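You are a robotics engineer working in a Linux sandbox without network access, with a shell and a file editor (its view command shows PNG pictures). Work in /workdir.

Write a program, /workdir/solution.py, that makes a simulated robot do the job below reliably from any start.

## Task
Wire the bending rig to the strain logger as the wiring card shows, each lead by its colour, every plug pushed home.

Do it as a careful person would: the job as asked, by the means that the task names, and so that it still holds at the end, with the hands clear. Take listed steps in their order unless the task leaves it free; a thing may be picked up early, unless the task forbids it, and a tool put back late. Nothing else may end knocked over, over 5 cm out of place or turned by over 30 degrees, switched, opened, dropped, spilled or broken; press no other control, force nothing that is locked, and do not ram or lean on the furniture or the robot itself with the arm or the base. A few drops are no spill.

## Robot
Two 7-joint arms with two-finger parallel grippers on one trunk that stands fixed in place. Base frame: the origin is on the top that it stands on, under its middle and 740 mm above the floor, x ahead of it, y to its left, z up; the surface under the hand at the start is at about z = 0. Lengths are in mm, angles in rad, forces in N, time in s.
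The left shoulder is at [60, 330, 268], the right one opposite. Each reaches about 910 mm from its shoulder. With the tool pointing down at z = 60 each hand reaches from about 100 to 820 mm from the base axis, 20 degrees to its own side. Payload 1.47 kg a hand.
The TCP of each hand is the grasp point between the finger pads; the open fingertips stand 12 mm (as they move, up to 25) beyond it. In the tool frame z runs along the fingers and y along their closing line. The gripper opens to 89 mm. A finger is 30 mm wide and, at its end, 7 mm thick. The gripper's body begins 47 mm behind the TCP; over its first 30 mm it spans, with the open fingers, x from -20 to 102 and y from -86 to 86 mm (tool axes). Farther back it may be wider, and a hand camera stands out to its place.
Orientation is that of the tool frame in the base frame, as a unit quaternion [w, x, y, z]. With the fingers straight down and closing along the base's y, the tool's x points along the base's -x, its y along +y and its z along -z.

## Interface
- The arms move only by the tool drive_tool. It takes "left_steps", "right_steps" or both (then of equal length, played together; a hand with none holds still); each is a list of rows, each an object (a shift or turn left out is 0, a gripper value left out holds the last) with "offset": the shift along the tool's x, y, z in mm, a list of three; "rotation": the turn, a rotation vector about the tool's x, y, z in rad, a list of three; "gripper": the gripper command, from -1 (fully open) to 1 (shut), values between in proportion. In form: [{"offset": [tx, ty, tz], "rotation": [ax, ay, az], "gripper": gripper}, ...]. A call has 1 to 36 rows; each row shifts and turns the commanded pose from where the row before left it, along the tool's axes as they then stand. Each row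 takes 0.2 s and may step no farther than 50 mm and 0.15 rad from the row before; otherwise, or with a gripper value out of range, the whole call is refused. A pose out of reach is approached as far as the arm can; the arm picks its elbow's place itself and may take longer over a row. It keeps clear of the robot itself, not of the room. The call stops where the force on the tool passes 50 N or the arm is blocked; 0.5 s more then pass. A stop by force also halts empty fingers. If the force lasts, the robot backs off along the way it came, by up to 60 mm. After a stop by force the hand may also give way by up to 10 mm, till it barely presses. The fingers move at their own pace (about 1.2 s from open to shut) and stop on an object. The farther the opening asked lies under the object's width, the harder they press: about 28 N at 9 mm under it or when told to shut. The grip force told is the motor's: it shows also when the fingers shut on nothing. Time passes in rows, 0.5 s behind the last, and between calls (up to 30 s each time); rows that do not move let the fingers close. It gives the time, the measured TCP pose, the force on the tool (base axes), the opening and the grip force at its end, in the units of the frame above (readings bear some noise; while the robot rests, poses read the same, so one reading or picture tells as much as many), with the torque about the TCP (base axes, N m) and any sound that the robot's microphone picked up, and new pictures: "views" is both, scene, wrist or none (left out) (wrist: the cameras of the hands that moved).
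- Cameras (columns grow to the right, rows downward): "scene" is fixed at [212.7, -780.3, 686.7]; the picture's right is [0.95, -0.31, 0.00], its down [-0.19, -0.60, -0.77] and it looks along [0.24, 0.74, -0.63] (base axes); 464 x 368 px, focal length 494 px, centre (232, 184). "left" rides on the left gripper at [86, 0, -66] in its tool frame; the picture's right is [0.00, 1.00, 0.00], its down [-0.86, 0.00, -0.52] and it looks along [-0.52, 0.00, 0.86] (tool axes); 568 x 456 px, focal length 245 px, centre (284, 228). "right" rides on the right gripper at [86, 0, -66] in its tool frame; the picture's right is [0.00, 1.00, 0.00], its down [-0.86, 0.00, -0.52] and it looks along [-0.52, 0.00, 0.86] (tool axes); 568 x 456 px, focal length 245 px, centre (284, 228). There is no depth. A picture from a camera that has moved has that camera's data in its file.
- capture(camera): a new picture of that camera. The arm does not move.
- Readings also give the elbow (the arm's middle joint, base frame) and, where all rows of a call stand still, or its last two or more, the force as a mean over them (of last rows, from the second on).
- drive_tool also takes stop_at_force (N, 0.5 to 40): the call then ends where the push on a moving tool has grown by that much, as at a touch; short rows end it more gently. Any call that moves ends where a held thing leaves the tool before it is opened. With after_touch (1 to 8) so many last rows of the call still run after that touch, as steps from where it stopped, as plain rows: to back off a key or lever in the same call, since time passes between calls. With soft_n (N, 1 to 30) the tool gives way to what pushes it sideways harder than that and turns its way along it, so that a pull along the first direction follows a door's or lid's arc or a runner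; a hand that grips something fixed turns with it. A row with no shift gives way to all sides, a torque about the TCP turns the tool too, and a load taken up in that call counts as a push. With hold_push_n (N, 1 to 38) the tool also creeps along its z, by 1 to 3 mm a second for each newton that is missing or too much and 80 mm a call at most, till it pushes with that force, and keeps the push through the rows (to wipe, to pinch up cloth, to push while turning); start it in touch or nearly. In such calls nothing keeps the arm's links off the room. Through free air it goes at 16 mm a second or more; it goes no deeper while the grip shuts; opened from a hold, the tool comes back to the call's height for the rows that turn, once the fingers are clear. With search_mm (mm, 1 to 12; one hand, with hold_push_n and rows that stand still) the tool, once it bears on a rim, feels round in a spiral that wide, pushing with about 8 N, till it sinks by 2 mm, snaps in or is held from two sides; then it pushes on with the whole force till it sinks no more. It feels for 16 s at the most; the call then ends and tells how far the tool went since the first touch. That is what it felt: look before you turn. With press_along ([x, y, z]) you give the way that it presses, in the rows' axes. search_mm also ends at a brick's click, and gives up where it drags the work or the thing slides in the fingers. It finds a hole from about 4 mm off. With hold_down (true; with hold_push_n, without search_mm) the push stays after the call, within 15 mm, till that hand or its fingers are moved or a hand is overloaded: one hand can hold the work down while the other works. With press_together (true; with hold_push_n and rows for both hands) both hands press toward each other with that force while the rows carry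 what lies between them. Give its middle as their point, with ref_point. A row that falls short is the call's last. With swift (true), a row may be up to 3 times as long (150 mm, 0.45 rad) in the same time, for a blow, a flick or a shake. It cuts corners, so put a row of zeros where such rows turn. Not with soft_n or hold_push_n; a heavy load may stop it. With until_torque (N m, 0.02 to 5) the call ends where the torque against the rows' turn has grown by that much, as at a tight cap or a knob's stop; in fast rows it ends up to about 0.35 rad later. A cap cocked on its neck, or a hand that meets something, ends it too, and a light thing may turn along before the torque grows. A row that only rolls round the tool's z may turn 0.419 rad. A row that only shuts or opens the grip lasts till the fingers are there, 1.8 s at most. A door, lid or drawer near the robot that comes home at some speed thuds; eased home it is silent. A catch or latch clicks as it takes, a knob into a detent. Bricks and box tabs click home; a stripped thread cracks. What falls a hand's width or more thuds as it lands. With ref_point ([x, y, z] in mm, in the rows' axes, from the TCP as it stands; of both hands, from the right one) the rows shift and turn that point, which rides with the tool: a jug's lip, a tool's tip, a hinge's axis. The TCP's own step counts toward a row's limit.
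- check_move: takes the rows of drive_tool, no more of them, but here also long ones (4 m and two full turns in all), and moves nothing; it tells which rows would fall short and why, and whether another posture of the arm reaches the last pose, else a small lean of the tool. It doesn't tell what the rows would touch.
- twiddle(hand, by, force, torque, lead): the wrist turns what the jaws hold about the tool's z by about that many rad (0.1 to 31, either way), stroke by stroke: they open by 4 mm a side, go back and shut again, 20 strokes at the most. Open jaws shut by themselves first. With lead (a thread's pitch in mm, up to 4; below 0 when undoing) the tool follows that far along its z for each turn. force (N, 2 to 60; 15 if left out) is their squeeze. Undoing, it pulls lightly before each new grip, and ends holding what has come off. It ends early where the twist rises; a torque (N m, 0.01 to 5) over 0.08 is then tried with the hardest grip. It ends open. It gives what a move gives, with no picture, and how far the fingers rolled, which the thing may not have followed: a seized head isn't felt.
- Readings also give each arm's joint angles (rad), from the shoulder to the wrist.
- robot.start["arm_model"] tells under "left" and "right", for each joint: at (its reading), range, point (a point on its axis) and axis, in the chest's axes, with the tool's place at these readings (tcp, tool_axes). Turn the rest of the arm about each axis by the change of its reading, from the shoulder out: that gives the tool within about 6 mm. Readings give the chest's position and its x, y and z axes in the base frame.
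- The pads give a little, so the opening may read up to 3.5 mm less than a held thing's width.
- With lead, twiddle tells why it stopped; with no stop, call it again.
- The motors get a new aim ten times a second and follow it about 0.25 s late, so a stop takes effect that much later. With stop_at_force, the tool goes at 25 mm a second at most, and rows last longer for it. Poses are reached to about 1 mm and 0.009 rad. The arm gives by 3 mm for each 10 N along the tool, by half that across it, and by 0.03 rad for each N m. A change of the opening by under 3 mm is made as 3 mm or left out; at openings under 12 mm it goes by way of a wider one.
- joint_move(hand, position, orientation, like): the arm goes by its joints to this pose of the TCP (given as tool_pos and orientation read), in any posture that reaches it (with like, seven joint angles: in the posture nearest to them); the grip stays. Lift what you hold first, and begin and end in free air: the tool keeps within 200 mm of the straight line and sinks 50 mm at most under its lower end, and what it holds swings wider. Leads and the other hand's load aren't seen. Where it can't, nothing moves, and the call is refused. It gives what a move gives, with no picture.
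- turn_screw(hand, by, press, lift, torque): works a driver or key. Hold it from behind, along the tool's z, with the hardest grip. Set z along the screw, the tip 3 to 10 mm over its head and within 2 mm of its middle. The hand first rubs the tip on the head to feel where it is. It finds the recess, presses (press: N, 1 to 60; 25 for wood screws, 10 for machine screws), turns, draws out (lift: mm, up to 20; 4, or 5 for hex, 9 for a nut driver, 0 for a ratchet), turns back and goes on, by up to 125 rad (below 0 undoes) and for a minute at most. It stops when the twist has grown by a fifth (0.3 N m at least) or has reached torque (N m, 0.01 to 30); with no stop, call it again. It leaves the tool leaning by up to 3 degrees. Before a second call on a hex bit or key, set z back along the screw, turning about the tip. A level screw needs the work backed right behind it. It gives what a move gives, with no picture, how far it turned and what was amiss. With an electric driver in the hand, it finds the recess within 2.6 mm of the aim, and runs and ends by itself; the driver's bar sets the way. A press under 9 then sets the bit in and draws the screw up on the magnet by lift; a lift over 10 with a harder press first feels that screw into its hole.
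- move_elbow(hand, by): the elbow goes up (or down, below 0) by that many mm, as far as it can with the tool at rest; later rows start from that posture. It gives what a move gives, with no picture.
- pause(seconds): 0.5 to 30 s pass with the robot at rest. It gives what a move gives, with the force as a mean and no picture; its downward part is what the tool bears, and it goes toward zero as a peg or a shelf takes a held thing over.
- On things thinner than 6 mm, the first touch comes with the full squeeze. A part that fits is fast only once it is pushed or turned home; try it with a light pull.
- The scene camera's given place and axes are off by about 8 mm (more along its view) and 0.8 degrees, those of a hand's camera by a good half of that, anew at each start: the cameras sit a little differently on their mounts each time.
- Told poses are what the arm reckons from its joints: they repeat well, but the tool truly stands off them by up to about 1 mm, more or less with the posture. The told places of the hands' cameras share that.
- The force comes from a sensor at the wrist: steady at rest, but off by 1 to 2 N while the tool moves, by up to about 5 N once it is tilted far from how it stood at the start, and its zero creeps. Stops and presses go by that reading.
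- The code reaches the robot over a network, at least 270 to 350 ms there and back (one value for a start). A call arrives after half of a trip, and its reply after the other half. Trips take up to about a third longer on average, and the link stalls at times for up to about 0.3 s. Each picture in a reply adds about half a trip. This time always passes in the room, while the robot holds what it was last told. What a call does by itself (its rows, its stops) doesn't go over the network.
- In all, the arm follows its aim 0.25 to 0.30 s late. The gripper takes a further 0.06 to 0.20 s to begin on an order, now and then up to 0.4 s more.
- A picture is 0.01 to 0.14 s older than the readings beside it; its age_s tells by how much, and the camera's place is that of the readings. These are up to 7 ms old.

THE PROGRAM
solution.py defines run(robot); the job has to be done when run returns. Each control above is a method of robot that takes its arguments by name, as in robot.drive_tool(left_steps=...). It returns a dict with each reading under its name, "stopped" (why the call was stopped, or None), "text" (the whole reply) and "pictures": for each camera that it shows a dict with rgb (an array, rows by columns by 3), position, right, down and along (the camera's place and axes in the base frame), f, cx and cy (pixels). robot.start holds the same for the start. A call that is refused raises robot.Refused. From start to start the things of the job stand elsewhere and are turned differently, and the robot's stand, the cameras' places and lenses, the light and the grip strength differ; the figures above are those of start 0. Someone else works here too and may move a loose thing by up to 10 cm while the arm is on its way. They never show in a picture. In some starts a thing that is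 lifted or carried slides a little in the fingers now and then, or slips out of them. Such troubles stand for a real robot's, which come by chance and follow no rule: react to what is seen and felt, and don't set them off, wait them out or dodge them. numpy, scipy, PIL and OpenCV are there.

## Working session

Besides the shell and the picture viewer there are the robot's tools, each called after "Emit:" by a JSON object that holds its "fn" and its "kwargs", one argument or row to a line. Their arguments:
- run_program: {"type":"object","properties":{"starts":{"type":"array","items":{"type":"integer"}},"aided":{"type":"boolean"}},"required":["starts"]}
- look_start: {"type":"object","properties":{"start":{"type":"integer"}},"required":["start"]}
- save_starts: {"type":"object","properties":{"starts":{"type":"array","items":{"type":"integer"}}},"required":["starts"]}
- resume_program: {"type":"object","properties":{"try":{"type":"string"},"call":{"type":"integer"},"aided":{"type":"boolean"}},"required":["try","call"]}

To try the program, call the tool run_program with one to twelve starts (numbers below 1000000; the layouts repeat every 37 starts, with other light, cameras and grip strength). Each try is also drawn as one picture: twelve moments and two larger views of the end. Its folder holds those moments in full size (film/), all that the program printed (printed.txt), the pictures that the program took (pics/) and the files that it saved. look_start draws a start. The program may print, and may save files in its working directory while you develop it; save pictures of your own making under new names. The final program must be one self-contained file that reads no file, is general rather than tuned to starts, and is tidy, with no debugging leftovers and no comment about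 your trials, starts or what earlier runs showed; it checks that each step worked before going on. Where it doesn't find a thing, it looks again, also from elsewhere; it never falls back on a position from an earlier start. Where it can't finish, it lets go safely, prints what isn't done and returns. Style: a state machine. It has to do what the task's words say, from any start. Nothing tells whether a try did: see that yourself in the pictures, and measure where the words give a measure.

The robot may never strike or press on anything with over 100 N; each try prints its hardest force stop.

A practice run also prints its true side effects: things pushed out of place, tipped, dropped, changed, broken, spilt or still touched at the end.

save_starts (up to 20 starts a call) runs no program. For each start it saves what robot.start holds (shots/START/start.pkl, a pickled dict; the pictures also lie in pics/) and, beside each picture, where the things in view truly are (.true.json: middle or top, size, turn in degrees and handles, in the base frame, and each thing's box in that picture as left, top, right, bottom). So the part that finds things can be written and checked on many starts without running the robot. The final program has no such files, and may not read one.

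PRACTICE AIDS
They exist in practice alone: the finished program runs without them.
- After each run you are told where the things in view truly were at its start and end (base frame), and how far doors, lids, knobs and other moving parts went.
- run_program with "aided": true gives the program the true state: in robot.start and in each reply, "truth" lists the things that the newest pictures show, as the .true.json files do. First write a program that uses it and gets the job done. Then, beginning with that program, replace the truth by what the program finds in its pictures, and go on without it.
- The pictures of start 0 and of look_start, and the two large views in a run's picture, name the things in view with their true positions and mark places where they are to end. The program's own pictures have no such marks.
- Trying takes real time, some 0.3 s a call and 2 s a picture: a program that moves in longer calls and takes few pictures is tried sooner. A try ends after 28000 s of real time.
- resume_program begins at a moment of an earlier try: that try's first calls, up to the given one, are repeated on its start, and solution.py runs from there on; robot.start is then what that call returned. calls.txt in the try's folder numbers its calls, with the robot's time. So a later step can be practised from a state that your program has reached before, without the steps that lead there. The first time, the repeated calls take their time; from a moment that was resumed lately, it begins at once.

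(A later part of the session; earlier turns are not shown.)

```bash
cd /workdir && cat parts/60_job.py
```

```text
# ---------------------------------------------------------------- the job

# Viewpoints of a hand: x, y toward its own side, z, yaw toward its own side and lean in degrees.
SEARCH_POINTS = ((300, 180, 220, 0, 25), (250, 140, 260, 0, 30), (340, 280, 240, 5, 25), (380, 120, 240, 0, 30))
SURVEY_POINTS = ((370, 200, 285, 0, -15), (320, 380, 250, 90, -10), (320, 200, 250, 80, -10), (300, 160, 230, 0, 8))
# The same, but x and y count from the middle of the instrument's front.
CALIBRATION_POINTS = ((-110, 0, 170, 0, 20), (-75, 55, 110, -8, 30), (-80, -55, 110, 0, 30), (-110, -10, 125, 60, 15),
                      (-90, -100, 125, 45, 10), (-90, 0, 100, 30, 3), (-70, 20, 110, 0, 4))

SNAG_FORCE = 9.0
HOME_GAP = 1.7          # a plug that shows more of its pin is not home
MOST_SETBACKS = 12      # for each lead
MOST_INTERRUPTIONS = 20


class State(Enum):
    FIND_INSTRUMENTS = auto()
    READ_CARD = auto()
    SURVEY = auto()
    CHOOSE = auto()
    SHIFT = auto()
    PICK = auto()
    CARRY = auto()
    INSERT = auto()
    PRESS_HOME = auto()
    PUT_DOWN = auto()
    INSPECT = auto()
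    FINISH = auto()


def viewpoint(hand, x, y, z, yaw, lean, instrument=None):
    side = SIDE[hand]
    if instrument is None:
        return Pose(np.array([x, side * y, z], float), tool_axes(side * deg(yaw), deg(lean)))
    return Pose(instrument.point(x, side * y, z), tool_axes(instrument.yaw + side * deg(yaw), deg(lean)))


class Job:
    """Each state is the method of its name, which returns the next state."""

    def __init__(self, robot):
        self.robot = robot
        self.arms = Arms(robot)
        self.bench = Bench()
        self.chosen = []
        self.held = {}
        self.setbacks = Counter()
        self.colour = None      # of the lead in work
        self.shifts = Counter()
        self.phantoms = []

    def run(self):
        state, interruptions = State.FIND_INSTRUMENTS, 0
        while state and interruptions <= MOST_INTERRUPTIONS + 3:
            trace('STATE', state.name)
            try:
                state = getattr(self, state.name.lower())()
            except (Interrupted, self.robot.Refused):
                interruptions += 1
                if self.held:
                    state = State.PUT_DOWN
                elif interruptions > MOST_INTERRUPTIONS:
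                    state = State.FINISH
                elif self.bench.ends:
                    state = State.SURVEY
        self.report()

    # ------------------------------------------------------------ getting about

    def route(self, hand, goal, lowest=CRUISE_HEIGHT):
        """Up, across and down to goal, as high as it takes to pass over what stands between."""
        start = self.arms.pose(hand)
        opening, margin = (14, 25) if hand in self.held else (30, 12)
        yaw = SIDE[hand] * np.pi / 2 + (wrist_turn(hand, start.yaw) + wrist_turn(hand, goal.yaw)) / 2
        for floor in np.arange(lowest, 330, 15):
            up, over = (pose.at_height(max(pose.pos[2], floor)) for pose in (start, goal))
            half = Pose((up.pos + over.pos) / 2, tool_axes(yaw, (start.lean + goal.lean) / 2))
            if all(self.bench.clearance(pose, opening) > margin
                   for pose in [up, *up.steps_to(half, 20), *half.steps_to(over, 20)]):
                break
        return [up, half, over, goal]

    def travel(self, goals, openings=None):
        self.arms.move({hand: self.route(hand, goal) for hand, goal in goals.items()}, openings=openings)

    def haul(self, goals, lowest=CRUISE_HEIGHT):
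        """Travels with a lead: slowly, and no farther if its cord catches."""
        self.arms.move({hand: self.route(hand, goal, lowest) for hand, goal in goals.items()}, stop_at_force=SNAG_FORCE)

    def make_room(self, hand, poses):
        """Takes the other hand aside if it is near where this one will work."""
        other = OTHER[hand]
        needed = max(SIDE[other] * pose.pos[1] for pose in poses) + 300
        if other not in self.held and SIDE[other] * self.arms.pose(other).pos[1] < needed:
            aside = np.clip(needed + 30, 300, 640)
            self.travel({other: viewpoint(other, 420 - 0.3 * aside, aside, 300, 20, 0)})

    def clear_above(self, pose):
        while self.bench.clearance(pose, 30) < 14:
            pose = pose.shifted(5 * UP)
        return pose

    def look_from(self, hand, pose, opening=20):
        self.make_room(hand, [pose])
        self.travel({hand: self.clear_above(pose)}, {hand: opening})
        return self.arms.look(hand)

    def let_go(self, hand, opening):
        self.held.pop(hand, None)
        self.arms.grip(hand, opening)
        self.arms.move({hand: [self.arms.pose(hand).shifted(45 * UP)]}, 15)

    # ------------------------------------------------------------ the instruments and the card

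    def find_instruments(self):
        for hand in HANDS:
            if self.arms.readings[hand + "_joint angles"][6] > 0:
                self.arms.unwind(hand, viewpoint(hand, 330, 220, 320, 0, 0))
        greenness = {}
        for hand in HANDS:
            for point in SEARCH_POINTS:
                view = self.look_from(hand, viewpoint(hand, *point), FULL_OPENING)
                places = [place for rings, place in socket_rows(view) if rings.min() > 0.2 and SIDE[hand] * place[1] > 0]
                if places:
                    self.bench.instruments[hand] = Instrument("logger", places[0])
                    greenness[hand] = front_greenness(view, places[0])
                    break
            else:
                return State.FINISH
        self.bench.instruments[max(greenness, key=greenness.get)].kind = "rig"
        for hand in HANDS:
            self.calibrate_hand(hand)
        return State.READ_CARD

    def calibrate_hand(self, hand):
        """Finds how the hand's camera sits, and where its instrument stands, from several views of the rings."""
        instrument, views, seen, miss = self.bench.instruments[hand], [], [], np.inf
        for point in CALIBRATION_POINTS:
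            pose = self.clear_above(viewpoint(hand, *point, instrument))
            if self.arms.reaches(hand, self.route(hand, pose)):
                views.append(self.look_from(hand, pose))
                seen += ring_sightings(views[-1], instrument, range(SOCKETS), 12)
                if seen:
                    self.arms.mounts[hand], instrument.place, miss = calibrate(seen, instrument, self.arms.mounts[hand])
        trace('cal', hand, len(views), len(seen), miss, self.arms.mounts[hand] * [1, 1, 1, 57, 57, 57], instrument.place * [1, 1, 57.3])
        if len(seen) < 12 or miss > 0.8:
            raise Interrupted("the sockets were not seen well")
        instrument.labels = label_pictures(views, instrument)

    def read_card(self):
        """Reads the card from one place after another till two readings agree."""
        instruments = self.bench.instruments
        hand = next(hand for hand in HANDS if instruments[hand].kind == "logger")
        x, y = min(instruments[hand].place[0] + 70, 450), SIDE[hand] * instruments[hand].place[1]
        readings = []
        for back, aside, z, lean in ((40, 0, 330, 45), (0, 0, 340, 45), (0, -70, 380, 40), (20, 70, 380, 40),
                                     (80, 0, 330, 48), (40, -200, 360, 42), (40, -300, 360, 42)):
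            view = self.look_from(hand, viewpoint(hand, x - back, y + aside, z, 0, lean), FULL_OPENING)
            wiring, sureness = card_wiring(view, instruments.values())
            trace('PIC card', sureness)
            if sureness > 0.012:
                if wiring in readings:
                    self.bench.ends = [End(colour, instrument, sockets[instrument.kind], side)
                                       for colour, sockets in wiring.items() for side, instrument in instruments.items()]
                    trace('wiring', [(e.colour[0], e.socket) for e in self.bench.ends], dev_save(self))
                    return State.SURVEY
                readings.append(wiring)
        return State.FINISH

    # ------------------------------------------------------------ finding and choosing plugs

    def open_ends(self):
        return [end for end in self.bench.ends if not end.socketed and self.setbacks[end.colour] < MOST_SETBACKS]

    def survey(self):
        """Looks for the loose plugs from two places, and from further ones while any is missing."""
        wanted = Counter(end.colour for end in self.open_ends())
        if not wanted:
            return State.INSPECT
        self.bench.views, sighted = [], {colour: [] for colour in wanted}
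        for number, point in enumerate(SURVEY_POINTS):
            self.travel({hand: viewpoint(hand, *point) for hand in HANDS}, dict.fromkeys(HANDS, 20))
            for hand in HANDS:
                self.arms.raise_elbow(hand)
                view = self.arms.look(hand)
                trace('PIC survey')
                self.bench.views.append(view)
                for colour in wanted:
                    sighted[colour] += lying_plugs(view, colour, self.bench.solids(), view.pos, 380)
            best = {colour: self.likeliest(sighted[colour])[:count] for colour, count in wanted.items()}
            if number and all(len(best[colour]) == wanted[colour] and best[colour][-1].score > 0.62 for colour in wanted):
                break
        for colour, plugs in best.items():
            ends = [end for end in self.open_ends() if end.colour == colour]
            for end in ends:
                end.plug = max(plugs, key=lambda plug: SIDE[end.hand] * plug.along(60)[1], default=None)
                if end.plug and len(plugs) < len(ends) and SIDE[end.hand] * end.plug.along(60)[1] < 0:
                    end.plug = None
            trace('seen', colour, [e.plug and (*e.plug.centre[:2].round().astype(int).tolist(), round(e.plug.yaw * 57.3), round(e.plug.score * 100)) for e in ends])
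        return State.CHOOSE

    def likeliest(self, plugs):
        """The distinct plugs among these sightings; those count less where the fingers found none."""
        def credit(plug):
            return plug.score - 0.08 * sum(np.linalg.norm(plug.centre - spot) < 12 for spot in self.phantoms)

        return distinct(sorted((plug for plug in plugs if plug.score > 0.45), key=credit, reverse=True))

    def choose(self):
        """Takes the lead nearest to the instruments next, as finished leads hang over that part of the table."""
        bench = self.bench
        lying = [end for end in self.open_ends() if end.plug]
        if not lying:
            return State.INSPECT
        self.colour = min(lying, key=lambda end: bench.instrument_distance(end.plug.centre)
                          + 40 * self.setbacks[end.colour] - 250 * (end.colour == self.colour)).colour
        seats = [end.seat() for end in lying if end.colour == self.colour]
        for end in lying:
            if end.colour != self.colour and not self.shifts[end] and bench.shut_in(end, seats) and self.plan_shift(end):
                return State.SHIFT
        grasps = []
        for end in (end for end in lying if end.colour == self.colour):
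            grasp = self.first_in_reach(bench.barrel_grasps(end))
            trace('choose', end.colour, end.hand, grasp and (grasp.hand, grasp.opening, round(float(grasp.cost), 2)), bench.instrument_distance(end.plug.centre))
            if not (grasp and grasp.cost < 1.4 + 1.5 * self.shifts[end]) and self.plan_shift(end):
                return State.SHIFT
            grasps += [grasp] if grasp else []
        if not grasps:
            self.setbacks[self.colour] += 4
            self.colour = None
            return State.SURVEY
        apart = sum(SIDE[grasp.hand] * grasp.pose.pos[1] for grasp in grasps)
        self.chosen = grasps if apart > 280 and all(grasp.hand == grasp.end.hand for grasp in grasps) else grasps[:1]
        return State.PICK

    def hover(self, grasp):
        return self.clear_above(grasp.pose.shifted(70 * UP))

    def first_in_reach(self, grasps):
        return next((grasp for grasp in grasps[:8]
                     if self.arms.reaches(grasp.hand, [*self.route(grasp.hand, self.hover(grasp)), grasp.pose])), None)

    def plan_shift(self, end):
        """Chooses a grasp by which to move an awkward plug; False if there is none."""
        options = [self.first_in_reach(grasps) for grasps in (self.bench.end_grasps(end), self.bench.cord_grasps(end))]
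        trace('shift options', end.colour, end.hand, [g and (g.kind, g.hand, round(float(g.cost), 2)) for g in options])
        self.chosen = sorted(filter(None, options), key=lambda grasp: grasp.cost)[:1]
        return bool(self.chosen)

    # ------------------------------------------------------------ taking hold

    def approach(self):
        if len(self.chosen) == 1:
            self.make_room(self.chosen[0].hand, [self.chosen[0].pose])
        self.travel({grasp.hand: self.hover(grasp) for grasp in self.chosen},
                    {grasp.hand: grasp.opening for grasp in self.chosen})

    def look_closer(self, grasp):
        """The grasp, corrected by a look from just above; None if the plug is not there any more."""
        end, view = grasp.end, self.arms.look(grasp.hand)
        plugs = [plug for plug in lying_plugs(view, end.colour, self.bench.solids(), end.plug.centre, 50)
                 if plug.score > 0.42]
        trace('PIC close', end.colour, grasp.hand, [((p.centre - end.plug.centre)[:2], round(wrap(p.yaw - end.plug.yaw) * 57), round(p.score * 100)) for p in plugs[:2]])
        if not plugs:
            self.phantoms.append(end.plug.centre)
            return None
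        near = max(plugs, key=lambda plug: plug.score - 0.004 * np.linalg.norm(plug.along(15) - end.plug.along(15)))
        end.plug = raised_plug(end.colour, end.plug, near)
        self.bench.views.append(view)
        options = self.bench.barrel_grasps(end) if grasp.kind == "barrel" else self.bench.end_grasps(end)
        return next((option for option in options if option.hand == grasp.hand
                     and abs(wrap(option.pose.yaw - grasp.pose.yaw)) < deg(40)), None)

    def take(self, grasp):
        """Feels its way down and shuts the fingers; True if they then hold what they should."""
        arms, hand, width = self.arms, grasp.hand, GRIP_WIDTH[grasp.kind]
        arms.move({hand: [self.hover(grasp)]}, 15, {hand: grasp.opening})
        on_table = grasp.kind == "cord" or grasp.end.plug.centre[2] < 2 * PLUG_RADIUS
        touched = arms.feel(hand, grasp.pose.shifted(-4 * on_table * UP), gently=14)
        short = arms.pose(hand).pos[2] - grasp.pose.pos[2]
        trace('down', grasp.end.colour, hand, grasp.kind, 'cost', grasp.cost, 'touched', touched, 'off', arms.pose(hand).pos - grasp.pose.pos, arms.force(hand), 'z', grasp.end.plug.centre[2])
        if short < {"barrel": 4.6, "ends": 7, "cord": 2.5}[grasp.kind]:
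            for lift in (0.8 * touched, 4.0):
                arms.move({hand: [arms.pose(hand).shifted(lift * UP)]})
                gap = arms.grip(hand, width - 4 if grasp.kind == "ends" else 0)
                trace('gap', gap, arms.force(hand), arms.pose(hand).pos[2])
                if max(width - 3, 1.2) < gap < width + 1.3:
                    pose, plug = arms.pose(hand), grasp.end.plug
                    grasp.plug = Plug(pose.to_tool(plug.centre) * [1, 0, 1], unit(plug.axis @ pose.axes * [1, 0, 1]))
                    grasp.pose, self.held[hand] = pose, grasp
                    return True
                if gap < width or short > 2 or grasp.kind != "barrel":
                    break
                arms.grip(hand, grasp.opening)
        self.let_go(hand, grasp.opening)
        return False

    def note_miss(self, grasp):
        self.bench.missed.append(grasp)
        self.setbacks[grasp.end.colour] += 1

    def shift(self):
        """Moves a plug that can't be taken by its barrel to where it can."""
        self.approach()
        grasp = self.chosen[0]
        end, hand = grasp.end, grasp.hand
        if grasp.kind == "ends":
            grasp = self.look_closer(grasp)
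        if not grasp or not self.take(grasp):
            self.note_miss(self.chosen[0])
            return State.SURVEY
        self.shifts[end] += 1
        self.setbacks[end.colour] += self.shifts[end] > 1
        if grasp.kind == "ends":
            move = self.bench.free_place(end, end.plug.centre, end.plug.yaw) - end.plug.centre
            goal, lift = grasp.pose.shifted(move), 18 * UP
        else:
            goal, lift = next(self.bench.drags(grasp), grasp.pose), 8 * UP
        trace('shift by', goal.pos - grasp.pose.pos, 'from', grasp.pose.pos)
        self.make_room(hand, [goal])
        self.arms.move({hand: [grasp.pose.shifted(lift)]}, 10)
        self.arms.feel(hand, goal.shifted(lift), gently=0, force=8)
        self.arms.feel(hand, self.arms.pose(hand).at_height(goal.pos[2] + 1), gently=8)
        self.let_go(hand, grasp.opening)
        return State.SURVEY

    def pick(self):
        """Takes both plugs of a lead before lifting either, so that neither is dragged about."""
        self.approach()
        for planned in self.chosen:
            grasp = self.look_closer(planned)
            if not grasp or not self.take(grasp):
                self.note_miss(planned)
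                for hand, other in list(self.held.items()):
                    self.let_go(hand, other.opening)
                return State.SURVEY
        return State.CARRY

    # ------------------------------------------------------------ plugging in

    def forget_lost(self):
        for hand, grasp in list(self.held.items()):
            if self.arms.opening(hand) < GRIP_WIDTH[grasp.kind] - 3:
                trace('LOST', hand, grasp.end.colour, self.arms.opening(hand))
                self.setbacks[grasp.end.colour] += 1
                self.let_go(hand, 26)

    def before_socket(self, grasp, distance):
        seat = grasp.end.seat()
        return grasp.pose_for(seat.along(BARREL_END - PIN_TIP - distance), seat.yaw)

    def unfinished(self):
        """The plugs that are in their sockets but not home."""
        return [end for end in self.bench.ends
                if end.socketed and not end.home and self.setbacks[end.colour] < MOST_SETBACKS + 4]

    def carry(self):
        """Brings what is held over its socket; a second hand waits aside if the sockets are close."""
        self.forget_lost()
        if not self.held:
            return State.PRESS_HOME if self.unfinished() else State.SURVEY
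        goals = {hand: self.before_socket(grasp, 30).at_height(CRUISE_HEIGHT) for hand, grasp in self.held.items()}
        first = next(iter(goals))
        if len(goals) == 2:
            second = goals[OTHER[first]]
            lacking = max(250 - (goals["left"].pos - goals["right"].pos)[1], 0)
            goals[OTHER[first]] = second.shifted(-SIDE[first] * lacking * second.axes[:, 1])
        else:
            self.make_room(first, goals.values())
        try:
            self.haul(goals)
        except Interrupted:
            trace('SNAG', [self.arms.force(h) for h in goals], [self.arms.pose(h).pos for h in goals])
            self.arms.call("pause", seconds=0.5)
            self.forget_lost()
            if len(self.held) == len(goals):
                self.give_back()
            return State.CARRY
        return State.INSERT

    def give_back(self):
        """Lays a lead that has caught on something back where it was taken."""
        self.haul({hand: grasp.pose.shifted(2 * UP) for hand, grasp in self.held.items()}, lowest=0)
        for hand, grasp in list(self.held.items()):
            self.note_miss(grasp)
            self.let_go(hand, grasp.opening)

    def locate(self, view, instrument):
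        free = self.bench.free_sockets(instrument)
        return track(view, instrument, free) or relocate(view, instrument, free)

    def fit_to_insert(self, view, grasp):
        """Whether the right plug is held, and so that the hand can bring it to its seat."""
        seat, plug = grasp.end.seat(), grasp.plug
        hand = grasp.pose_for(seat.centre, seat.yaw).to_base(gripper_surface(14))
        colour = plug_colour(view, Plug(view.tool.to_base(plug.centre), view.tool.axes @ plug.axis))
        trace('fit', colour, self.bench.instrument_distance(hand).min())
        return colour == grasp.end.colour and plug.centre[2] < FINGERTIP + 0.5 and self.bench.instrument_distance(hand).min() > -6

    def insert(self):
        """Checks the socket's place and the hold on the plug, feels the pin into the hole and pushes it home."""
        arms = self.arms
        self.forget_lost()
        if not self.held:
            return State.CARRY
        hand, grasp = next(iter(self.held.items()))
        end, view = grasp.end, arms.look(hand)
        expected = end.seat().centre
        located = self.locate(view, end.instrument)
        seen = held_plug(view, grasp.plug)
        trace('PIC held', end.colour, hand, 'track', located, end.seat().centre - expected, 'hold', grasp.plug.centre, 'seen', seen.centre, np.degrees(np.arcsin(seen.axis[2])), seen.score, 'gap', arms.opening(hand), dev_hold(end.colour, arms.pose(hand)))
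        if seen.score > 0.38:
            grasp.plug = seen
        if np.linalg.norm(end.seat().centre - expected) > 8:
            return State.CARRY
        if not (located and self.fit_to_insert(view, grasp)):
            self.setbacks[end.colour] += 2
            return State.PUT_DOWN
        arms.heard = ""
        arms.move({hand: [self.before_socket(grasp, 14).at_height(arms.pose(hand).pos[2] - 10),
                          self.before_socket(grasp, 6)]}, 10)
        sank = arms.search(hand, end.instrument.inward, grasp.plug.along(PIN_TIP))
        gap = end.gap(arms.pose(hand).to_base(grasp.plug.centre))
        trace('search', sank, end.instrument.local(arms.pose(hand).to_base(grasp.plug.along(PIN_TIP))) - end.instrument.local(end.instrument.socket(end.socket)), arms.force(hand))
        if "snap" not in arms.heard:
            if gap > (9 if sank else 6):
                self.setbacks[end.colour] += 1
                grasp.tries += 1
                arms.feel(hand, arms.pose(hand).shifted(-20 * end.instrument.inward), gently=20, force=SNAG_FORCE)
                return State.CARRY if grasp.tries < 2 else State.PUT_DOWN
            arms.push(hand, end.instrument.inward, most=26, room=7.5)
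        end.socketed, end.home, end.plug = True, "snap" in arms.heard, None
        trace('INSERTED', end.colour, end.hand, end.home, arms.force(hand))
        self.let_go(hand, 28)
        return State.CARRY

    def look_at_socket(self, end, aside=0):
        left = end.instrument.socket_offset(end.socket) + aside
        view = self.look_from(end.hand, viewpoint(end.hand, -20, SIDE[end.hand] * left, 140, 0, 0, end.instrument), 70)
        return view if self.locate(view, end.instrument) else None

    def press_home(self):
        """Presses a plug that did not snap in from behind, where it can't slide through the fingers."""
        arms, end = self.arms, self.unfinished()[0]
        hand = end.hand
        self.setbacks[end.colour] += 3
        view = self.look_at_socket(end)
        plug = view and socketed_plug(view, end.colour, end.seat())
        trace('PIC press', end.colour, hand, plug and end.gap(plug.centre))
        if not plug:
            return State.INSPECT
        pose = Pose.placing(BOOT_GRIP_POINT, plug.centre, tool_axes(plug.yaw, GRIP_LEAN))
        self.travel({hand: pose.shifted(40 * UP)}, {hand: 24})
        if not arms.feel(hand, pose, gently=0, force=6) and arms.grip(hand, 0) > 5:
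            trace('boot gap', arms.opening(hand), arms.force(hand))
            arms.heard = ""
            force = arms.push(hand, plug.axis, most=32, room=end.gap(plug.centre) + 6)
            end.home = "snap" in arms.heard or force > 25 and end.gap(plug.centre) < HOME_GAP
        self.let_go(hand, 24)
        return State.CARRY

    def put_down(self):
        """Lays one held plug in a free place, to be taken afresh."""
        self.forget_lost()
        if self.held:
            hand, grasp = next(iter(self.held.items()))
            try:
                if grasp.kind == "barrel":
                    yaw = SIDE[hand] * deg(70)
                    here = self.arms.pose(hand).to_base(grasp.plug.centre)
                    goal = grasp.pose_for(self.bench.free_place(grasp.end, here, yaw), yaw)
                    self.haul({hand: self.clear_above(goal.shifted(40 * UP))})
                    self.arms.feel(hand, goal, gently=8)
            finally:
                self.let_go(hand, grasp.opening)
        return State.CARRY

    def inspect(self):
        """Looks at every socket, twice if its plug does not seem home, and takes up again what is amiss."""
        for hand in HANDS:
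            ends = sorted((end for end in self.bench.ends if end.hand == hand), key=lambda end: end.socket)
            for group in (ends[:3], ends[3:]):
                view = self.look_at_socket(group[1])
                trace('PIC inspect', hand, bool(view))
                for end in group:
                    if not self.shows_home(view, end):
                        self.judge(end)
        for end in self.open_ends():
            self.setbacks[end.colour] += 2
        return State.CARRY if self.open_ends() or self.unfinished() else State.FINISH

    @staticmethod
    def shows_home(view, end):
        plug = view and socketed_plug(view, end.colour, end.seat())
        trace('  seat', end.colour, end.home, plug and end.gap(plug.centre), plug and plug.score)
        return bool(plug) and end.home and end.gap(plug.centre) < HOME_GAP

    def judge(self, end):
        """Settles by closer looks whether a doubtful plug is home, only started or not in its socket."""
        views = list(filter(None, (self.look_at_socket(end, aside) for aside in (-12, 12))))
        gaps = [end.gap(plug.centre) for view in views if (plug := socketed_plug(view, end.colour, end.seat()))]
        trace('judge', end.colour, end.hand, len(views), gaps)
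        if views:
            end.socketed = bool(gaps)
            end.home = end.home and end.socketed and np.mean(gaps) < HOME_GAP

    def finish(self):
        if self.bench.instruments:
            self.travel({hand: viewpoint(hand, 380, 240, 290, 0, 0) for hand in HANDS})
        return None

    def report(self):
        if not self.bench.ends:
            print("Not done: no lead is plugged in, as the instruments or the wiring card could not be made out.")
        for end in self.bench.ends:
            if not end.home:
                print(f"Not done: the {end.colour} lead is not home in socket {end.socket + 1} of the {end.instrument.kind}.")


def run(robot):
    Job(robot).run()
```

```bash
cd /workdir && cat parts/20_view.py parts/30_plugs.py
```

```text
# ---------------------------------------------------------------- pictures

class View:
    """A picture of a hand camera. mount is that camera's error: shift and turn in its own axes."""

    def __init__(self, picture, tool, opening, mount):
        self.rgb = np.asarray(picture["rgb"], np.float32)
        self.told_pos = np.asarray(picture["position"], float)
        self.told_axes = np.column_stack([picture[k] for k in ("right", "down", "along")])
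        self.focal = picture["f"]
        self.centre = np.array([picture["cx"], picture["cy"]]) - 0.5
        self.tool, self.opening = tool, opening
        self.set_mount(mount)

    @cached_property
    def colours(self):
        return colour_maps(self.rgb)

    @cached_property
    def leads(self):
        """For each colour, 1 where the picture shows a lead of it."""
        masks = {colour: self.colours[colour] > 0.17 for colour in HUES}
        masks["white"] = cv2.morphologyEx(self.colours["white"], cv2.MORPH_TOPHAT, disc(5)) > 0.11
        return {colour: mask.astype(np.float32) for colour, mask in masks.items()}

    @cached_property
    def shade(self):
        return np.sqrt(self.rgb.mean(axis=2) + 4)

    @cached_property
    def logs(self):
        return blur(np.log(self.rgb + 15), 0.6)

    def set_mount(self, mount):
        self.pos = self.told_pos + self.told_axes @ mount[:3]
        self.axes = self.told_axes @ turn(mount[3:])

    def project(self, points):
        q = (points - self.pos) @ self.axes
        return q[..., :2] / np.maximum(q[..., 2:], 1.0) * self.focal + self.centre

    def grain(self, point):
        """The size of a pixel at that point."""
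        return max((point - self.pos) @ self.axes[:, 2], 1.0) / self.focal

    def within(self, pixels):
        return ((pixels >= 0) & (pixels <= np.array(self.rgb.shape[1::-1]) - 1)).all(axis=-1)

    def ray(self, pixels):
        flat = (np.asarray(pixels, float) - self.centre) / self.focal
        return np.concatenate([flat, np.ones_like(flat[..., :1])], axis=-1) @ self.axes.T

    def on_level(self, pixels, height):
        ray = self.ray(pixels)
        return self.pos + ray * (height - self.pos[2]) / np.minimum(ray[..., 2:], -1e-3)

    def sample(self, image, points):
        return read_pixels(image, self.project(points))

    def cover(self, solids, margin):
        """Mask of the pixels that convex solids, given by their corners, take up."""
        mask = np.zeros(self.rgb.shape[:2], np.uint8)
        for corners in solids:
            depth = (corners - self.pos) @ self.axes[:, 2] - 8.0
            ahead, behind = np.flatnonzero(depth > 0), np.flatnonzero(depth <= 0)
            if len(ahead):
                cuts = [corners[i] + (corners[j] - corners[i]) * depth[i] / (depth[i] - depth[j])
                        for i in ahead for j in behind]
                outline = self.project(np.array([*corners[ahead], *cuts]))
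                cv2.fillConvexPoly(mask, cv2.convexHull(np.round(outline).astype(np.int32)), 1)
        return cv2.dilate(mask, disc(margin)) > 0

    @cached_property
    def unhidden(self):
        """1 where the hand itself does not fill the picture."""
        solids = [self.tool.to_base(list(itertools.product(*zip(low, high))))
                  for low, high in gripper_blocks(self.opening)[:-2]]
        return (~self.cover(solids, 1)).astype(np.float32)


def disc(radius):
    return cv2.getStructuringElement(cv2.MORPH_ELLIPSE, (2 * radius + 1, 2 * radius + 1))


def blur(image, sigma):
    return cv2.GaussianBlur(image, (0, 0), sigma)


def read_pixels(image, pixels):
    """Bilinear samples, 0 outside the picture."""
    shape = pixels.shape[:-1]
    grid = np.clip(pixels, -9, 9999).astype(np.float32).reshape(shape[0] if shape else 1, -1, 2)
    return cv2.remap(image, grid, None, cv2.INTER_LINEAR).reshape(shape + image.shape[2:])


def peaks(score, radius, floor, most):
    """Rows and columns of the highest local maxima, the best first."""
    rows, cols = np.nonzero((score >= cv2.dilate(score, disc(radius))) & (score > floor))
    order = np.argsort(-score[rows, cols])[:most]
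    return rows[order], cols[order]


def summit(before, top, after):
    """Offset of a parabola's top from the middle one of three samples."""
    return 0.5 * (before - after) / min(before - 2 * top + after, -1e-9)


# ---------------------------------------------------------------- sockets

PATCH_GRAIN = 0.25


def ring_candidates(view):
    """Places at socket height that look like a bright ring on a dark upright front."""
    x, y = np.meshgrid(np.arange(280.0, 720.0), view.pos[1] + np.arange(-420.0, 420.0), indexing="ij")
    grid = np.dstack([x, y, np.full_like(x, SOCKET_HEIGHT)])

    def circle(radius):
        return np.array([view.sample(view.shade, grid + radius * np.array([0, np.cos(a), np.sin(a)]))
                         for a in np.arange(10) * np.pi / 5])

    ring, around, hole = circle(4.6), circle(9.6), view.sample(view.shade, grid)
    rise = ring.mean(axis=0) - around.mean(axis=0)
    score = rise / (np.abs(rise) + ring.std(axis=0) + around.std(axis=0) + 0.6)
    score *= np.clip(0.75 + (ring.mean(axis=0) - hole) / (np.abs(rise) + 0.3), 0.3, 1)
    score *= (view.sample(view.unhidden, grid) > 0.99) & (around.min(axis=0) > 1.9)
    rows, cols = peaks(score.astype(np.float32), 5, 0.25, 70)
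    return grid[rows, cols, :2], score[rows, cols]


def socket_rows(view):
    """Rows of evenly pitched rings, as (score of each ring, place), the best first."""
    spots, scores = ring_candidates(view)
    found = []
    for a, b in itertools.permutations(range(len(spots)), 2):
        span = spots[b] - spots[a]
        count = round(np.hypot(*span) / SOCKET_PITCH)
        if not 0 < count < SOCKETS or -span[1] < 1.2 * abs(span[0]):
            continue
        step = span / count
        if abs(np.hypot(*step) / SOCKET_PITCH - 1) > 0.07:
            continue
        for first in range(SOCKETS - count):
            row = spots[a] + np.outer(np.arange(SOCKETS) - first, step)
            miss = np.linalg.norm(row[:, None] - spots, axis=2)
            found.append(((scores * np.exp(-(miss / 4) ** 2)).max(axis=1),
                          np.r_[row.mean(axis=0), np.arctan2(step[0], -step[1])]))
    return sorted(found, key=lambda row: -row[0].sum())


def front_greenness(view, place):
    """The rig's front is green, the logger's black."""
    front = Instrument("", place).point(0, *np.meshgrid(np.arange(-125, 126, 5), np.arange(8, 30, 4)))
    red, green, blue = np.median(view.sample(view.rgb, front), axis=(0, 1)) + 2
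    return green / (0.65 * red + 0.35 * blue)


def front_patch(instrument, index, height, shape):
    """A grid of points on the front, as a picture of that shape, centred over or on a socket."""
    down, right = (np.indices(shape) - (np.array(shape)[:, None, None] - 1) / 2) * PATCH_GRAIN
    return instrument.point(0, instrument.socket_offset(index) - right, height - down)


def locate_mark(view, instrument, index, height, model, reach):
    """The pixel of a ring or label, sought within reach of where it should be; None if unseen."""
    margin = int(reach / PATCH_GRAIN)
    patch = view.sample(view.shade, front_patch(instrument, index, height, np.add(model.shape, 2 * margin)))
    match = cv2.matchTemplate(patch, model, cv2.TM_CCOEFF_NORMED)
    row, col = np.unravel_index(match.argmax(), match.shape)
    if match.max() < 0.75 or not (0 < row < 2 * margin and 0 < col < 2 * margin):
        return None
    right = (col + summit(*match[row, col - 1:col + 2]) - margin) * PATCH_GRAIN
    down = (row + summit(*match[row - 1:row + 2, col]) - margin) * PATCH_GRAIN
    tall, wide = 0.37 * PATCH_GRAIN * np.array(model.shape)
    points = instrument.point(0, instrument.socket_offset(index) - right + np.array([0, -wide, wide, 0, 0]),
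                              height - down + np.array([0, 0, 0, -tall, tall]))
    return view.project(points[0]) if view.sample(view.unhidden, points).min() > 0.99 else None


def sightings(view, instrument, height, models, reach):
    seen = [(index, locate_mark(view, instrument, index, height, model, reach)) for index, model in models.items()]
    return [(view, index, height, pixel) for index, pixel in seen if pixel is not None]


def ring_sightings(view, instrument, indices, reach):
    radius = np.hypot(*np.indices((77, 77)) - 38) * PATCH_GRAIN
    ring = ((radius > HOLE_RADIUS) & (radius < RING_RADIUS)).astype(np.float32)
    models = {index: blur(ring, 0.8 * view.grain(instrument.socket(index)) / PATCH_GRAIN) for index in indices}
    return sightings(view, instrument, SOCKET_HEIGHT, models, reach)


def label_sightings(view, instrument, reach):
    return sightings(view, instrument, LABEL_HEIGHT, dict(enumerate(instrument.labels)), reach)


def label_pictures(views, instrument):
    """The print over each socket, as the mean of the views that show it whole."""
    sums = np.zeros((SOCKETS, 69, 173), np.float32)
    for view, index in itertools.product(views, range(SOCKETS)):
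        points = front_patch(instrument, index, LABEL_HEIGHT, sums.shape[1:])
        if view.sample(view.unhidden, points).min() > 0.99:
            frame = view.project(points[[0, 0, -1, -1], [0, -1, -1, 0]]).astype(np.float32)
            sums[index] += view.sample(view.shade, points) * (cv2.contourArea(frame) / 1000) ** 2
    return sums


def sighting_misses(seen, place):
    trial = Instrument("", place)
    return np.concatenate([view.project(trial.point(0, trial.socket_offset(index), height)) - pixel
                           for view, index, height, pixel in seen])


def calibrate(seen, instrument, mount):
    """Camera mount and instrument place that explain all sightings, and the typical miss in pixels."""
    spread = np.r_[[5.0] * 3, [deg(0.5)] * 3]
    views = {sighting[0] for sighting in seen}

    def misses(v):
        for view in views:
            view.set_mount(v[:6] * spread)
        return sighting_misses(seen, v[6:])

    fit = least_squares(lambda v: np.r_[misses(v) / 0.5, v[:6]], np.r_[mount / spread, instrument.place],
                        loss="soft_l1", x_scale=np.r_[np.ones(8), 0.01])
    return fit.x[:6] * spread, fit.x[6:], np.abs(misses(fit.x)).mean()


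def track(view, instrument, free):
    """Corrects an instrument's place from its labels and free rings; False if they are not there."""
    seen = label_sightings(view, instrument, 10) + ring_sightings(view, instrument, free, 10)
    if len(seen) < 2:
        return False
    spread = np.array([5.0, 5.0, deg(1.5)])
    fit = least_squares(lambda v: np.r_[sighting_misses(seen, instrument.place + v * spread) / 0.5, v],
                        np.zeros(3), loss="soft_l1")
    place = instrument.place + fit.x * spread
    if np.median(np.abs(sighting_misses(seen, place))) > 1.0:
        return False
    instrument.place = place
    return True


def relocate(view, instrument, free):
    """Finds an instrument that has been moved, by its row of labels; False if they are not there."""
    row = np.hstack([cv2.resize((label - label.mean()) / (label.std() + 1e-6), (int(SOCKET_PITCH), 17),
                                interpolation=cv2.INTER_AREA) for label in instrument.labels])
    left, height = np.meshgrid(np.arange(271.5, -272, -1), LABEL_HEIGHT + np.arange(8, -9, -1))

    def along_front(place, depth):
        trial = Instrument("", place)
        points = trial.point(depth, left, height)
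        strip = view.sample(view.shade, points)
        strip = (blur(strip, 1) - blur(strip, 6)) * (view.sample(view.unhidden, points) > 0.99)
        match = cv2.matchTemplate(np.tanh(strip), row, cv2.TM_CCORR)[0]
        middle = trial.point(depth, left[0, match.argmax()] - (row.shape[1] - 1) / 2, 0)
        return match.max(), *middle[:2], trial.yaw

    rough = max(along_front(instrument.place + [0, 0, yaw], depth)
                for yaw in deg(np.arange(-20, 21, 2)) for depth in np.arange(-120, 121, 3))
    moved = Instrument(instrument.kind, np.array(rough[1:]), instrument.labels)
    if not (track(view, moved, free) and track(view, moved, free)):
        return False
    moved.place = np.array(along_front(moved.place, 0)[1:])     # the rough fit may be one socket off
    if len(label_sightings(view, moved, 4)) < 2 or not track(view, moved, free):
        return False
    instrument.place = moved.place
    return True


# ---------------------------------------------------------------- plugs and cords

HUES = {"red": (-25, 10.5), "orange": (10.5, 34), "yellow": (34, 85), "green": (110, 175), "blue": (195, 255)}
COLOURS = (*HUES, "white")


def colour_maps(rgb):
    """For each lead colour a picture in which that colour stands out bright."""
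    rgb = blur(rgb, 0.5) + 3
    level = rgb.mean(axis=2)
    light = 0.45 * np.log(level + 10) - 0.2 * np.log(285 - level)
    tint = rgb / level[..., None]
    greyish = (np.ptp(tint, axis=2) < 0.3) & (level > 60) & (level < 235)
    if greyish.any():
        rgb = rgb / np.median(tint[greyish], axis=0)
    hue = (cv2.cvtColor(rgb / 255, cv2.COLOR_RGB2HSV)[..., 0] + 60) % 360 - 60
    strength = np.ptp(rgb, axis=2) / (rgb.max(axis=2) + 40)
    maps = {colour: strength * ((hue > low) & (hue <= high)) for colour, (low, high) in HUES.items()}
    plain = cv2.erode(((strength < 0.13) & (level > 50)).astype(np.float32), disc(1))
    filling = (blur(light * plain, 4) + 1e-3 * light) / (blur(plain, 4) + 1e-3)
    return {**maps, "white": np.where(plain > 0, light, np.minimum(filling, light + 0.25) - 0.02)}


@dataclass
class Plug:
    """The middle of a plug's barrel and the way that its pin points."""
    centre: np.ndarray
    axis: np.ndarray
    score: float = 0.0
    view: View = None

    @property
    def yaw(self):
        return np.arctan2(self.axis[1], self.axis[0])

    def along(self, distance):
        return self.centre + np.multiply.outer(distance, self.axis)

    def distance(self, points):
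        along = (points - self.centre) @ self.axis
        radial = np.linalg.norm(points - self.along(along), axis=-1)
        q = np.stack([along, radial], axis=-1)
        return np.minimum(block_distance(q, (-BARREL_END, -99), (BARREL_END, PLUG_RADIUS)),
                          block_distance(q, (-BOOT_END, -99), (PIN_TIP, 3)))

    def corners(self):
        across = leftward(self.yaw)
        return np.array([self.along(a) + b * across + c * np.cross(self.axis, across)
                         for a, b, c in itertools.product((-BOOT_END, BARREL_END), (-8, 8), (-8, 8))])


def unit(vectors):
    return vectors / np.maximum(np.linalg.norm(vectors, axis=-1, keepdims=True), 1e-9)


def outline_probes(step):
    """Pairs of points just in and outside a plug's outline, four pairs for each of its parts.

    A point is (along the axis, sideways, bulge of a rim).
    """
    flank = np.array([2.0, 5.5, 9.0, 12.5])
    parts = [[((end * a, side * (PLUG_RADIUS - step), 0), (end * a, side * (PLUG_RADIUS + step), 0)) for a in flank]
             for end in (1, -1) for side in (1, -1)]
    for end, sideways in ((1, (-4.6, -3.2, 3.2, 4.6)), (-1, (-5.9, -5.2, 5.2, 5.9))):
        parts.append([tuple((end * (BARREL_END + out * 1.3 * step), s, end * np.sqrt(PLUG_RADIUS ** 2 - s * s))
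                            for out in (-1, 1)) for s in sideways])
    parts.append([((a, side * 2, 0), (a, side * 14, 0)) for a in (-8, 8) for side in (1, -1)])
    parts.append([((a, 0, -2), (a - 3, side * 8, -2)) for a in (-20, -23) for side in (1, -1)])
    parts.append([((a, 0, 0), (a, side * 5.5, 0)) for a in (-31, -37) for side in (1, -1)])
    return np.array(parts)


def plug_evidence(view, colour, centres, axes, step):
    """How clearly each part of the outline shows (-1 to 1), for many supposed plugs at once."""
    sight = unit(centres - view.pos)
    sideways = unit(np.cross(axes, sight))
    bulge = np.cross(axes, sideways) * np.sign(np.sum(axes * sight, axis=1, keepdims=True))
    probes = outline_probes(step)
    points = centres[:, None] + probes.reshape(-1, 3) @ np.stack([axes, sideways, bulge], axis=1)
    pixels = view.project(points).reshape(len(centres), *probes.shape[:3], 2)
    values = read_pixels(view.colours[colour], pixels)
    rise = (values[..., 0] - values[..., 1]) * view.within(pixels).all(axis=-1)
    return (rise / (np.abs(rise) + 0.08)).mean(axis=2)


def outline_merit(view, colour, centres, axes, step=None):
    """The mean evidence, in which the weakest parts count double."""
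    parts = plug_evidence(view, colour, centres, axes, step or 1.2 * max(view.grain(centres[0]), 1))
    return np.sort(parts, axis=1) @ np.array([2, 2, 2, 1, 1, 1, 1, 1, 1]) / 12


def climb(merit, start, steps, rounds):
    """Pattern search for the highest merit, which is asked of many trial vectors at once."""
    best, steps = np.asarray(start, float), np.asarray(steps, float)
    moves = np.array(list(itertools.product((0, -1, 1), repeat=len(best))))
    for _ in range(rounds):
        merits = merit(best + moves * steps)
        if merits.argmax() == 0:
            steps = steps / 2
        else:
            best = best + moves[merits.argmax()] * steps
    return best, merits.max()


def follow_cord(view, colour, plug, length):
    """Points along the cord that leaves a lying plug, and how clearly it shows at each."""
    stride, bends = 6.0, deg([0, -7, 7, -15, 15])
    ways = plug.along(np.array([[-BOOT_END]]))
    shown, yaws, totals = np.zeros((1, 0)), np.array([plug.yaw + np.pi]), np.zeros(1)
    for count in range(int(length / stride)):
        parent = np.repeat(np.arange(len(ways)), len(bends))
        bend = np.tile(bends, len(ways))
        yaws = yaws[parent] + bend
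        points = ways[parent, -1] + stride * heading(yaws)
        points[:, 2] = max(PLUG_RADIUS - 0.5 * count, CORD_RADIUS + 1)
        sideways = unit(np.cross(heading(yaws), points - view.pos)) * (CORD_RADIUS + 1.5 * view.grain(points[0]))
        pixels = view.project(points[:, None] + sideways[:, None] * np.array([[0], [1], [-1]]))
        values = read_pixels(view.colours[colour], pixels)
        ridge = np.maximum(values[:, 0] - values[:, 1:].max(axis=1), 0)
        ridge = np.where(view.within(pixels).all(axis=1), ridge / (ridge + 0.05), 0.3)
        totals = totals[parent] + ridge - 1.5 * bend ** 2
        keep = np.argsort(-totals)[:40]
        ways = np.concatenate([ways[parent], points[:, None]], axis=1)[keep]
        shown = np.column_stack([shown[parent], ridge])[keep]
        yaws, totals = yaws[keep], totals[keep]
    return ways[0, 1:], shown[0]


def pin_evidence(view, plug):
    """How clearly a thin line, bright or dark, continues the barrel (0 to 1)."""
    sideways = unit(np.cross(plug.axis, plug.centre - view.pos))
    step = 1.2 + view.grain(plug.centre)
    across = np.add.outer([-0.8, 0, 0.8], [0, step, -step])
    points = plug.along(np.arange(20.0, 28.0))[:, None, None] + across[..., None] * sideways
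    values = np.log(view.sample(view.rgb, points).mean(axis=-1) + 20)
    rises = values[..., :1] - values[..., 1:]
    line = np.maximum(np.maximum(rises.min(axis=2), -rises.max(axis=2)).max(axis=1), 0)
    return (line / (line + 0.08)).mean()


def lying_plugs(view, colour, solids, middle, reach):
    """Plugs of one colour that lie within reach of middle, the clearest first."""
    x, y = np.meshgrid(np.arange(max(middle[0] - reach, 40), min(middle[0] + reach, 640), 2.0),
                       np.arange(middle[1] - reach, middle[1] + reach, 2.0))
    grid = np.dstack([x, y, np.full_like(x, PLUG_RADIUS)])
    free = view.sample(view.unhidden * ~view.cover(solids, 1), grid) > 0.99
    free &= np.hypot(x - SHOULDER[0], np.abs(y) - SHOULDER[1]) > FOOT_RADIUS
    flat = view.sample(view.colours[colour], grid)
    if colour == "white":
        slopes = np.array(np.gradient(blur(flat, 0.6))) * cv2.erode(free.astype(np.uint8), disc(2))
        slopes /= np.hypot(*slopes) + 0.03
        blobs = -blur(np.gradient(slopes[0], axis=0) + np.gradient(slopes[1], axis=1), 2.0)
        rows, cols = peaks(blobs * free, 3, 0.02, 50)
    else:
        rows, cols = peaks(blur(cv2.morphologyEx(flat, cv2.MORPH_OPEN, disc(2)) * free, 2.0) * free, 5, 0.06, 8)

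    def merit(trials, step=None):
        centres = np.column_stack([trials[:, :2], np.full(len(trials), PLUG_RADIUS)])
        return outline_merit(view, colour, centres, heading(trials[:, 2]), step)

    offsets = np.array([[*(along * heading(yaw) + side * leftward(yaw))[:2], yaw]
                        for yaw in np.arange(30) * deg(12) for along in (-10, -5, 0, 5, 10) for side in (-1.5, 1.5)])
    rough = []
    for spot in grid[rows, cols]:
        trials = offsets + [*spot[:2], 0]
        merits = merit(trials, 2.5)
        rough.append((merits.max(), trials[merits.argmax()]))
    found = []
    for _, start in sorted(rough, key=lambda entry: -entry[0])[:7]:
        for flip in (0, np.pi):
            best, outline = climb(merit, start + [0, 0, flip], (1.5, 1.5, deg(5)), 12)
            if outline > 0.15:
                plug = Plug(np.r_[best[:2], PLUG_RADIUS], heading(best[2]), view=view)
                cord = follow_cord(view, colour, plug, 60)[1].mean()
                plug.score = min(0.55 * outline + 0.3 * cord + 0.15 * pin_evidence(view, plug), outline + 0.1 * cord)
                found.append(plug)
    return distinct(sorted(found, key=lambda plug: -plug.score))


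def distinct(plugs):
    kept = []
    for plug in plugs:
        if all(np.linalg.norm(plug.centre - other.centre) > 25 for other in kept):
            kept.append(plug)
    return kept


def raised_plug(colour, far, near):
    """The plug of two sightings, if they agree that it is off the table; else the near sighting."""
    rays = [unit(plug.centre - plug.view.pos) for plug in (far, near)]
    lengths = np.linalg.lstsq(np.column_stack([-rays[0], rays[1]]), far.view.pos - near.view.pos, rcond=None)[0]
    centre = near.view.pos + lengths[1] * rays[1]
    gap = np.linalg.norm(far.view.pos + lengths[0] * rays[0] - centre)
    if gap > 3 or not 13 < centre[2] < 70 or rays[0] @ rays[1] > np.cos(deg(12)):
        return near

    def axes(trials):
        return unit(heading(trials[..., 3]) + trials[..., 4:] * UP)

    def merit(trials):
        return sum(outline_merit(plug.view, colour, trials[:, :3], axes(trials)) for plug in (far, near)) / 2

    best, score = climb(merit, [*centre, near.yaw, 0], (1, 1, 2, deg(5), 0.15), 20)
    return Plug(best[:3], axes(best), score, near.view) if score > 0.5 else near


def rim_merit(view, centres, axes, step=0.8):
    """How well edges in the picture match the rims of barrel and boot, for supposed plugs seen from behind."""
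    top, flanks = np.linspace(-75, 75, 16), np.r_[np.linspace(95, 135, 8), np.linspace(-135, -95, 8)]
    angles = deg([top, top, flanks, top, top])[..., None]
    stations = np.array([BARREL_END, -BARREL_END, -BARREL_END, -BARREL_END, -BOOT_END])[:, None, None]
    radii = np.array([7, 6.9, 6.35, 4.6, 3])[:, None, None]
    centres, axes = centres[:, None, None], axes[..., None, None, :]
    sideways = unit(np.cross(axes, centres - view.pos))
    facing = np.cross(axes, sideways)
    rim, onward = (view.project(centres + stations * axes + radii * (np.sin(a) * sideways + np.cos(a) * facing))
                   for a in (angles, angles + 0.01))
    normal = unit(onward - rim)[..., ::-1] * [step, -step]
    edge = np.linalg.norm(read_pixels(view.logs, rim + normal) - read_pixels(view.logs, rim - normal), axis=-1)
    return (edge / (edge + 0.3)).mean(axis=2) @ [0.3, 0.2, 0.25, 0.12, 0.13]


def plug_colour(view, plug):
    """The colour of a plug, from the well-lit ends of its barrel and boot."""
    points = plug.along(np.array([-25.0, -23.0, 11.0, 13.0])) + np.outer([2, 2, 6, 6], UP)
    shares = {colour: view.sample(view.colours[colour], points).mean() for colour in HUES}
    return max(shares, key=shares.get) if max(shares.values()) > 0.13 else "white"


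def socketed_plug(view, colour, seat):
    """The plug in a socket, which stands out from its seat if it is not home; None if there is none."""
    gaps, aside = (grid.ravel() for grid in np.meshgrid(np.arange(-3, 12, 0.25), np.arange(-1.5, 2, 0.5)))
    centres = seat.along(-gaps) + np.outer(aside, leftward(seat.yaw))
    centre = centres[rim_merit(view, centres, seat.axis).argmax()]
    score = plug_evidence(view, colour, centre[None], seat.axis[None], 1.2)[0, :8].mean()
    return Plug(centre, seat.axis, score) if score > 0.3 else None


def held_plug(view, expected):
    """The plug between the fingers, in the tool frame; it may have slid or tipped since it was taken."""
    def placed(trials):
        pitch = trials[..., 3]
        return trials[..., :3], np.stack([-np.cos(pitch), 0 * pitch, np.sin(pitch)], axis=-1)

    def merit(trials, step=0.8):
        centres, axes = placed(trials)
        strain = np.log1p(((trials - start) / [1.5, 1, 1.5, deg(4)]) ** 2).sum(axis=1)
        return rim_merit(view, view.tool.to_base(centres), axes @ view.tool.axes.T, step) - 0.012 * strain

    start = np.r_[expected.centre, np.arcsin(expected.axis[2])]
    trials = start + list(itertools.product(np.arange(-15, 16, 1.5), [0], range(-6, 6), deg(range(-15, 25, 3))))
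    rough = trials[np.argsort(-merit(trials, 1.2))[:8]]
    best, score = max((climb(merit, trial, (0.7, 0.4, 0.5, deg(2)), 25) for trial in rough), key=lambda fit: fit[1])
    return Plug(*placed(best), score)
```

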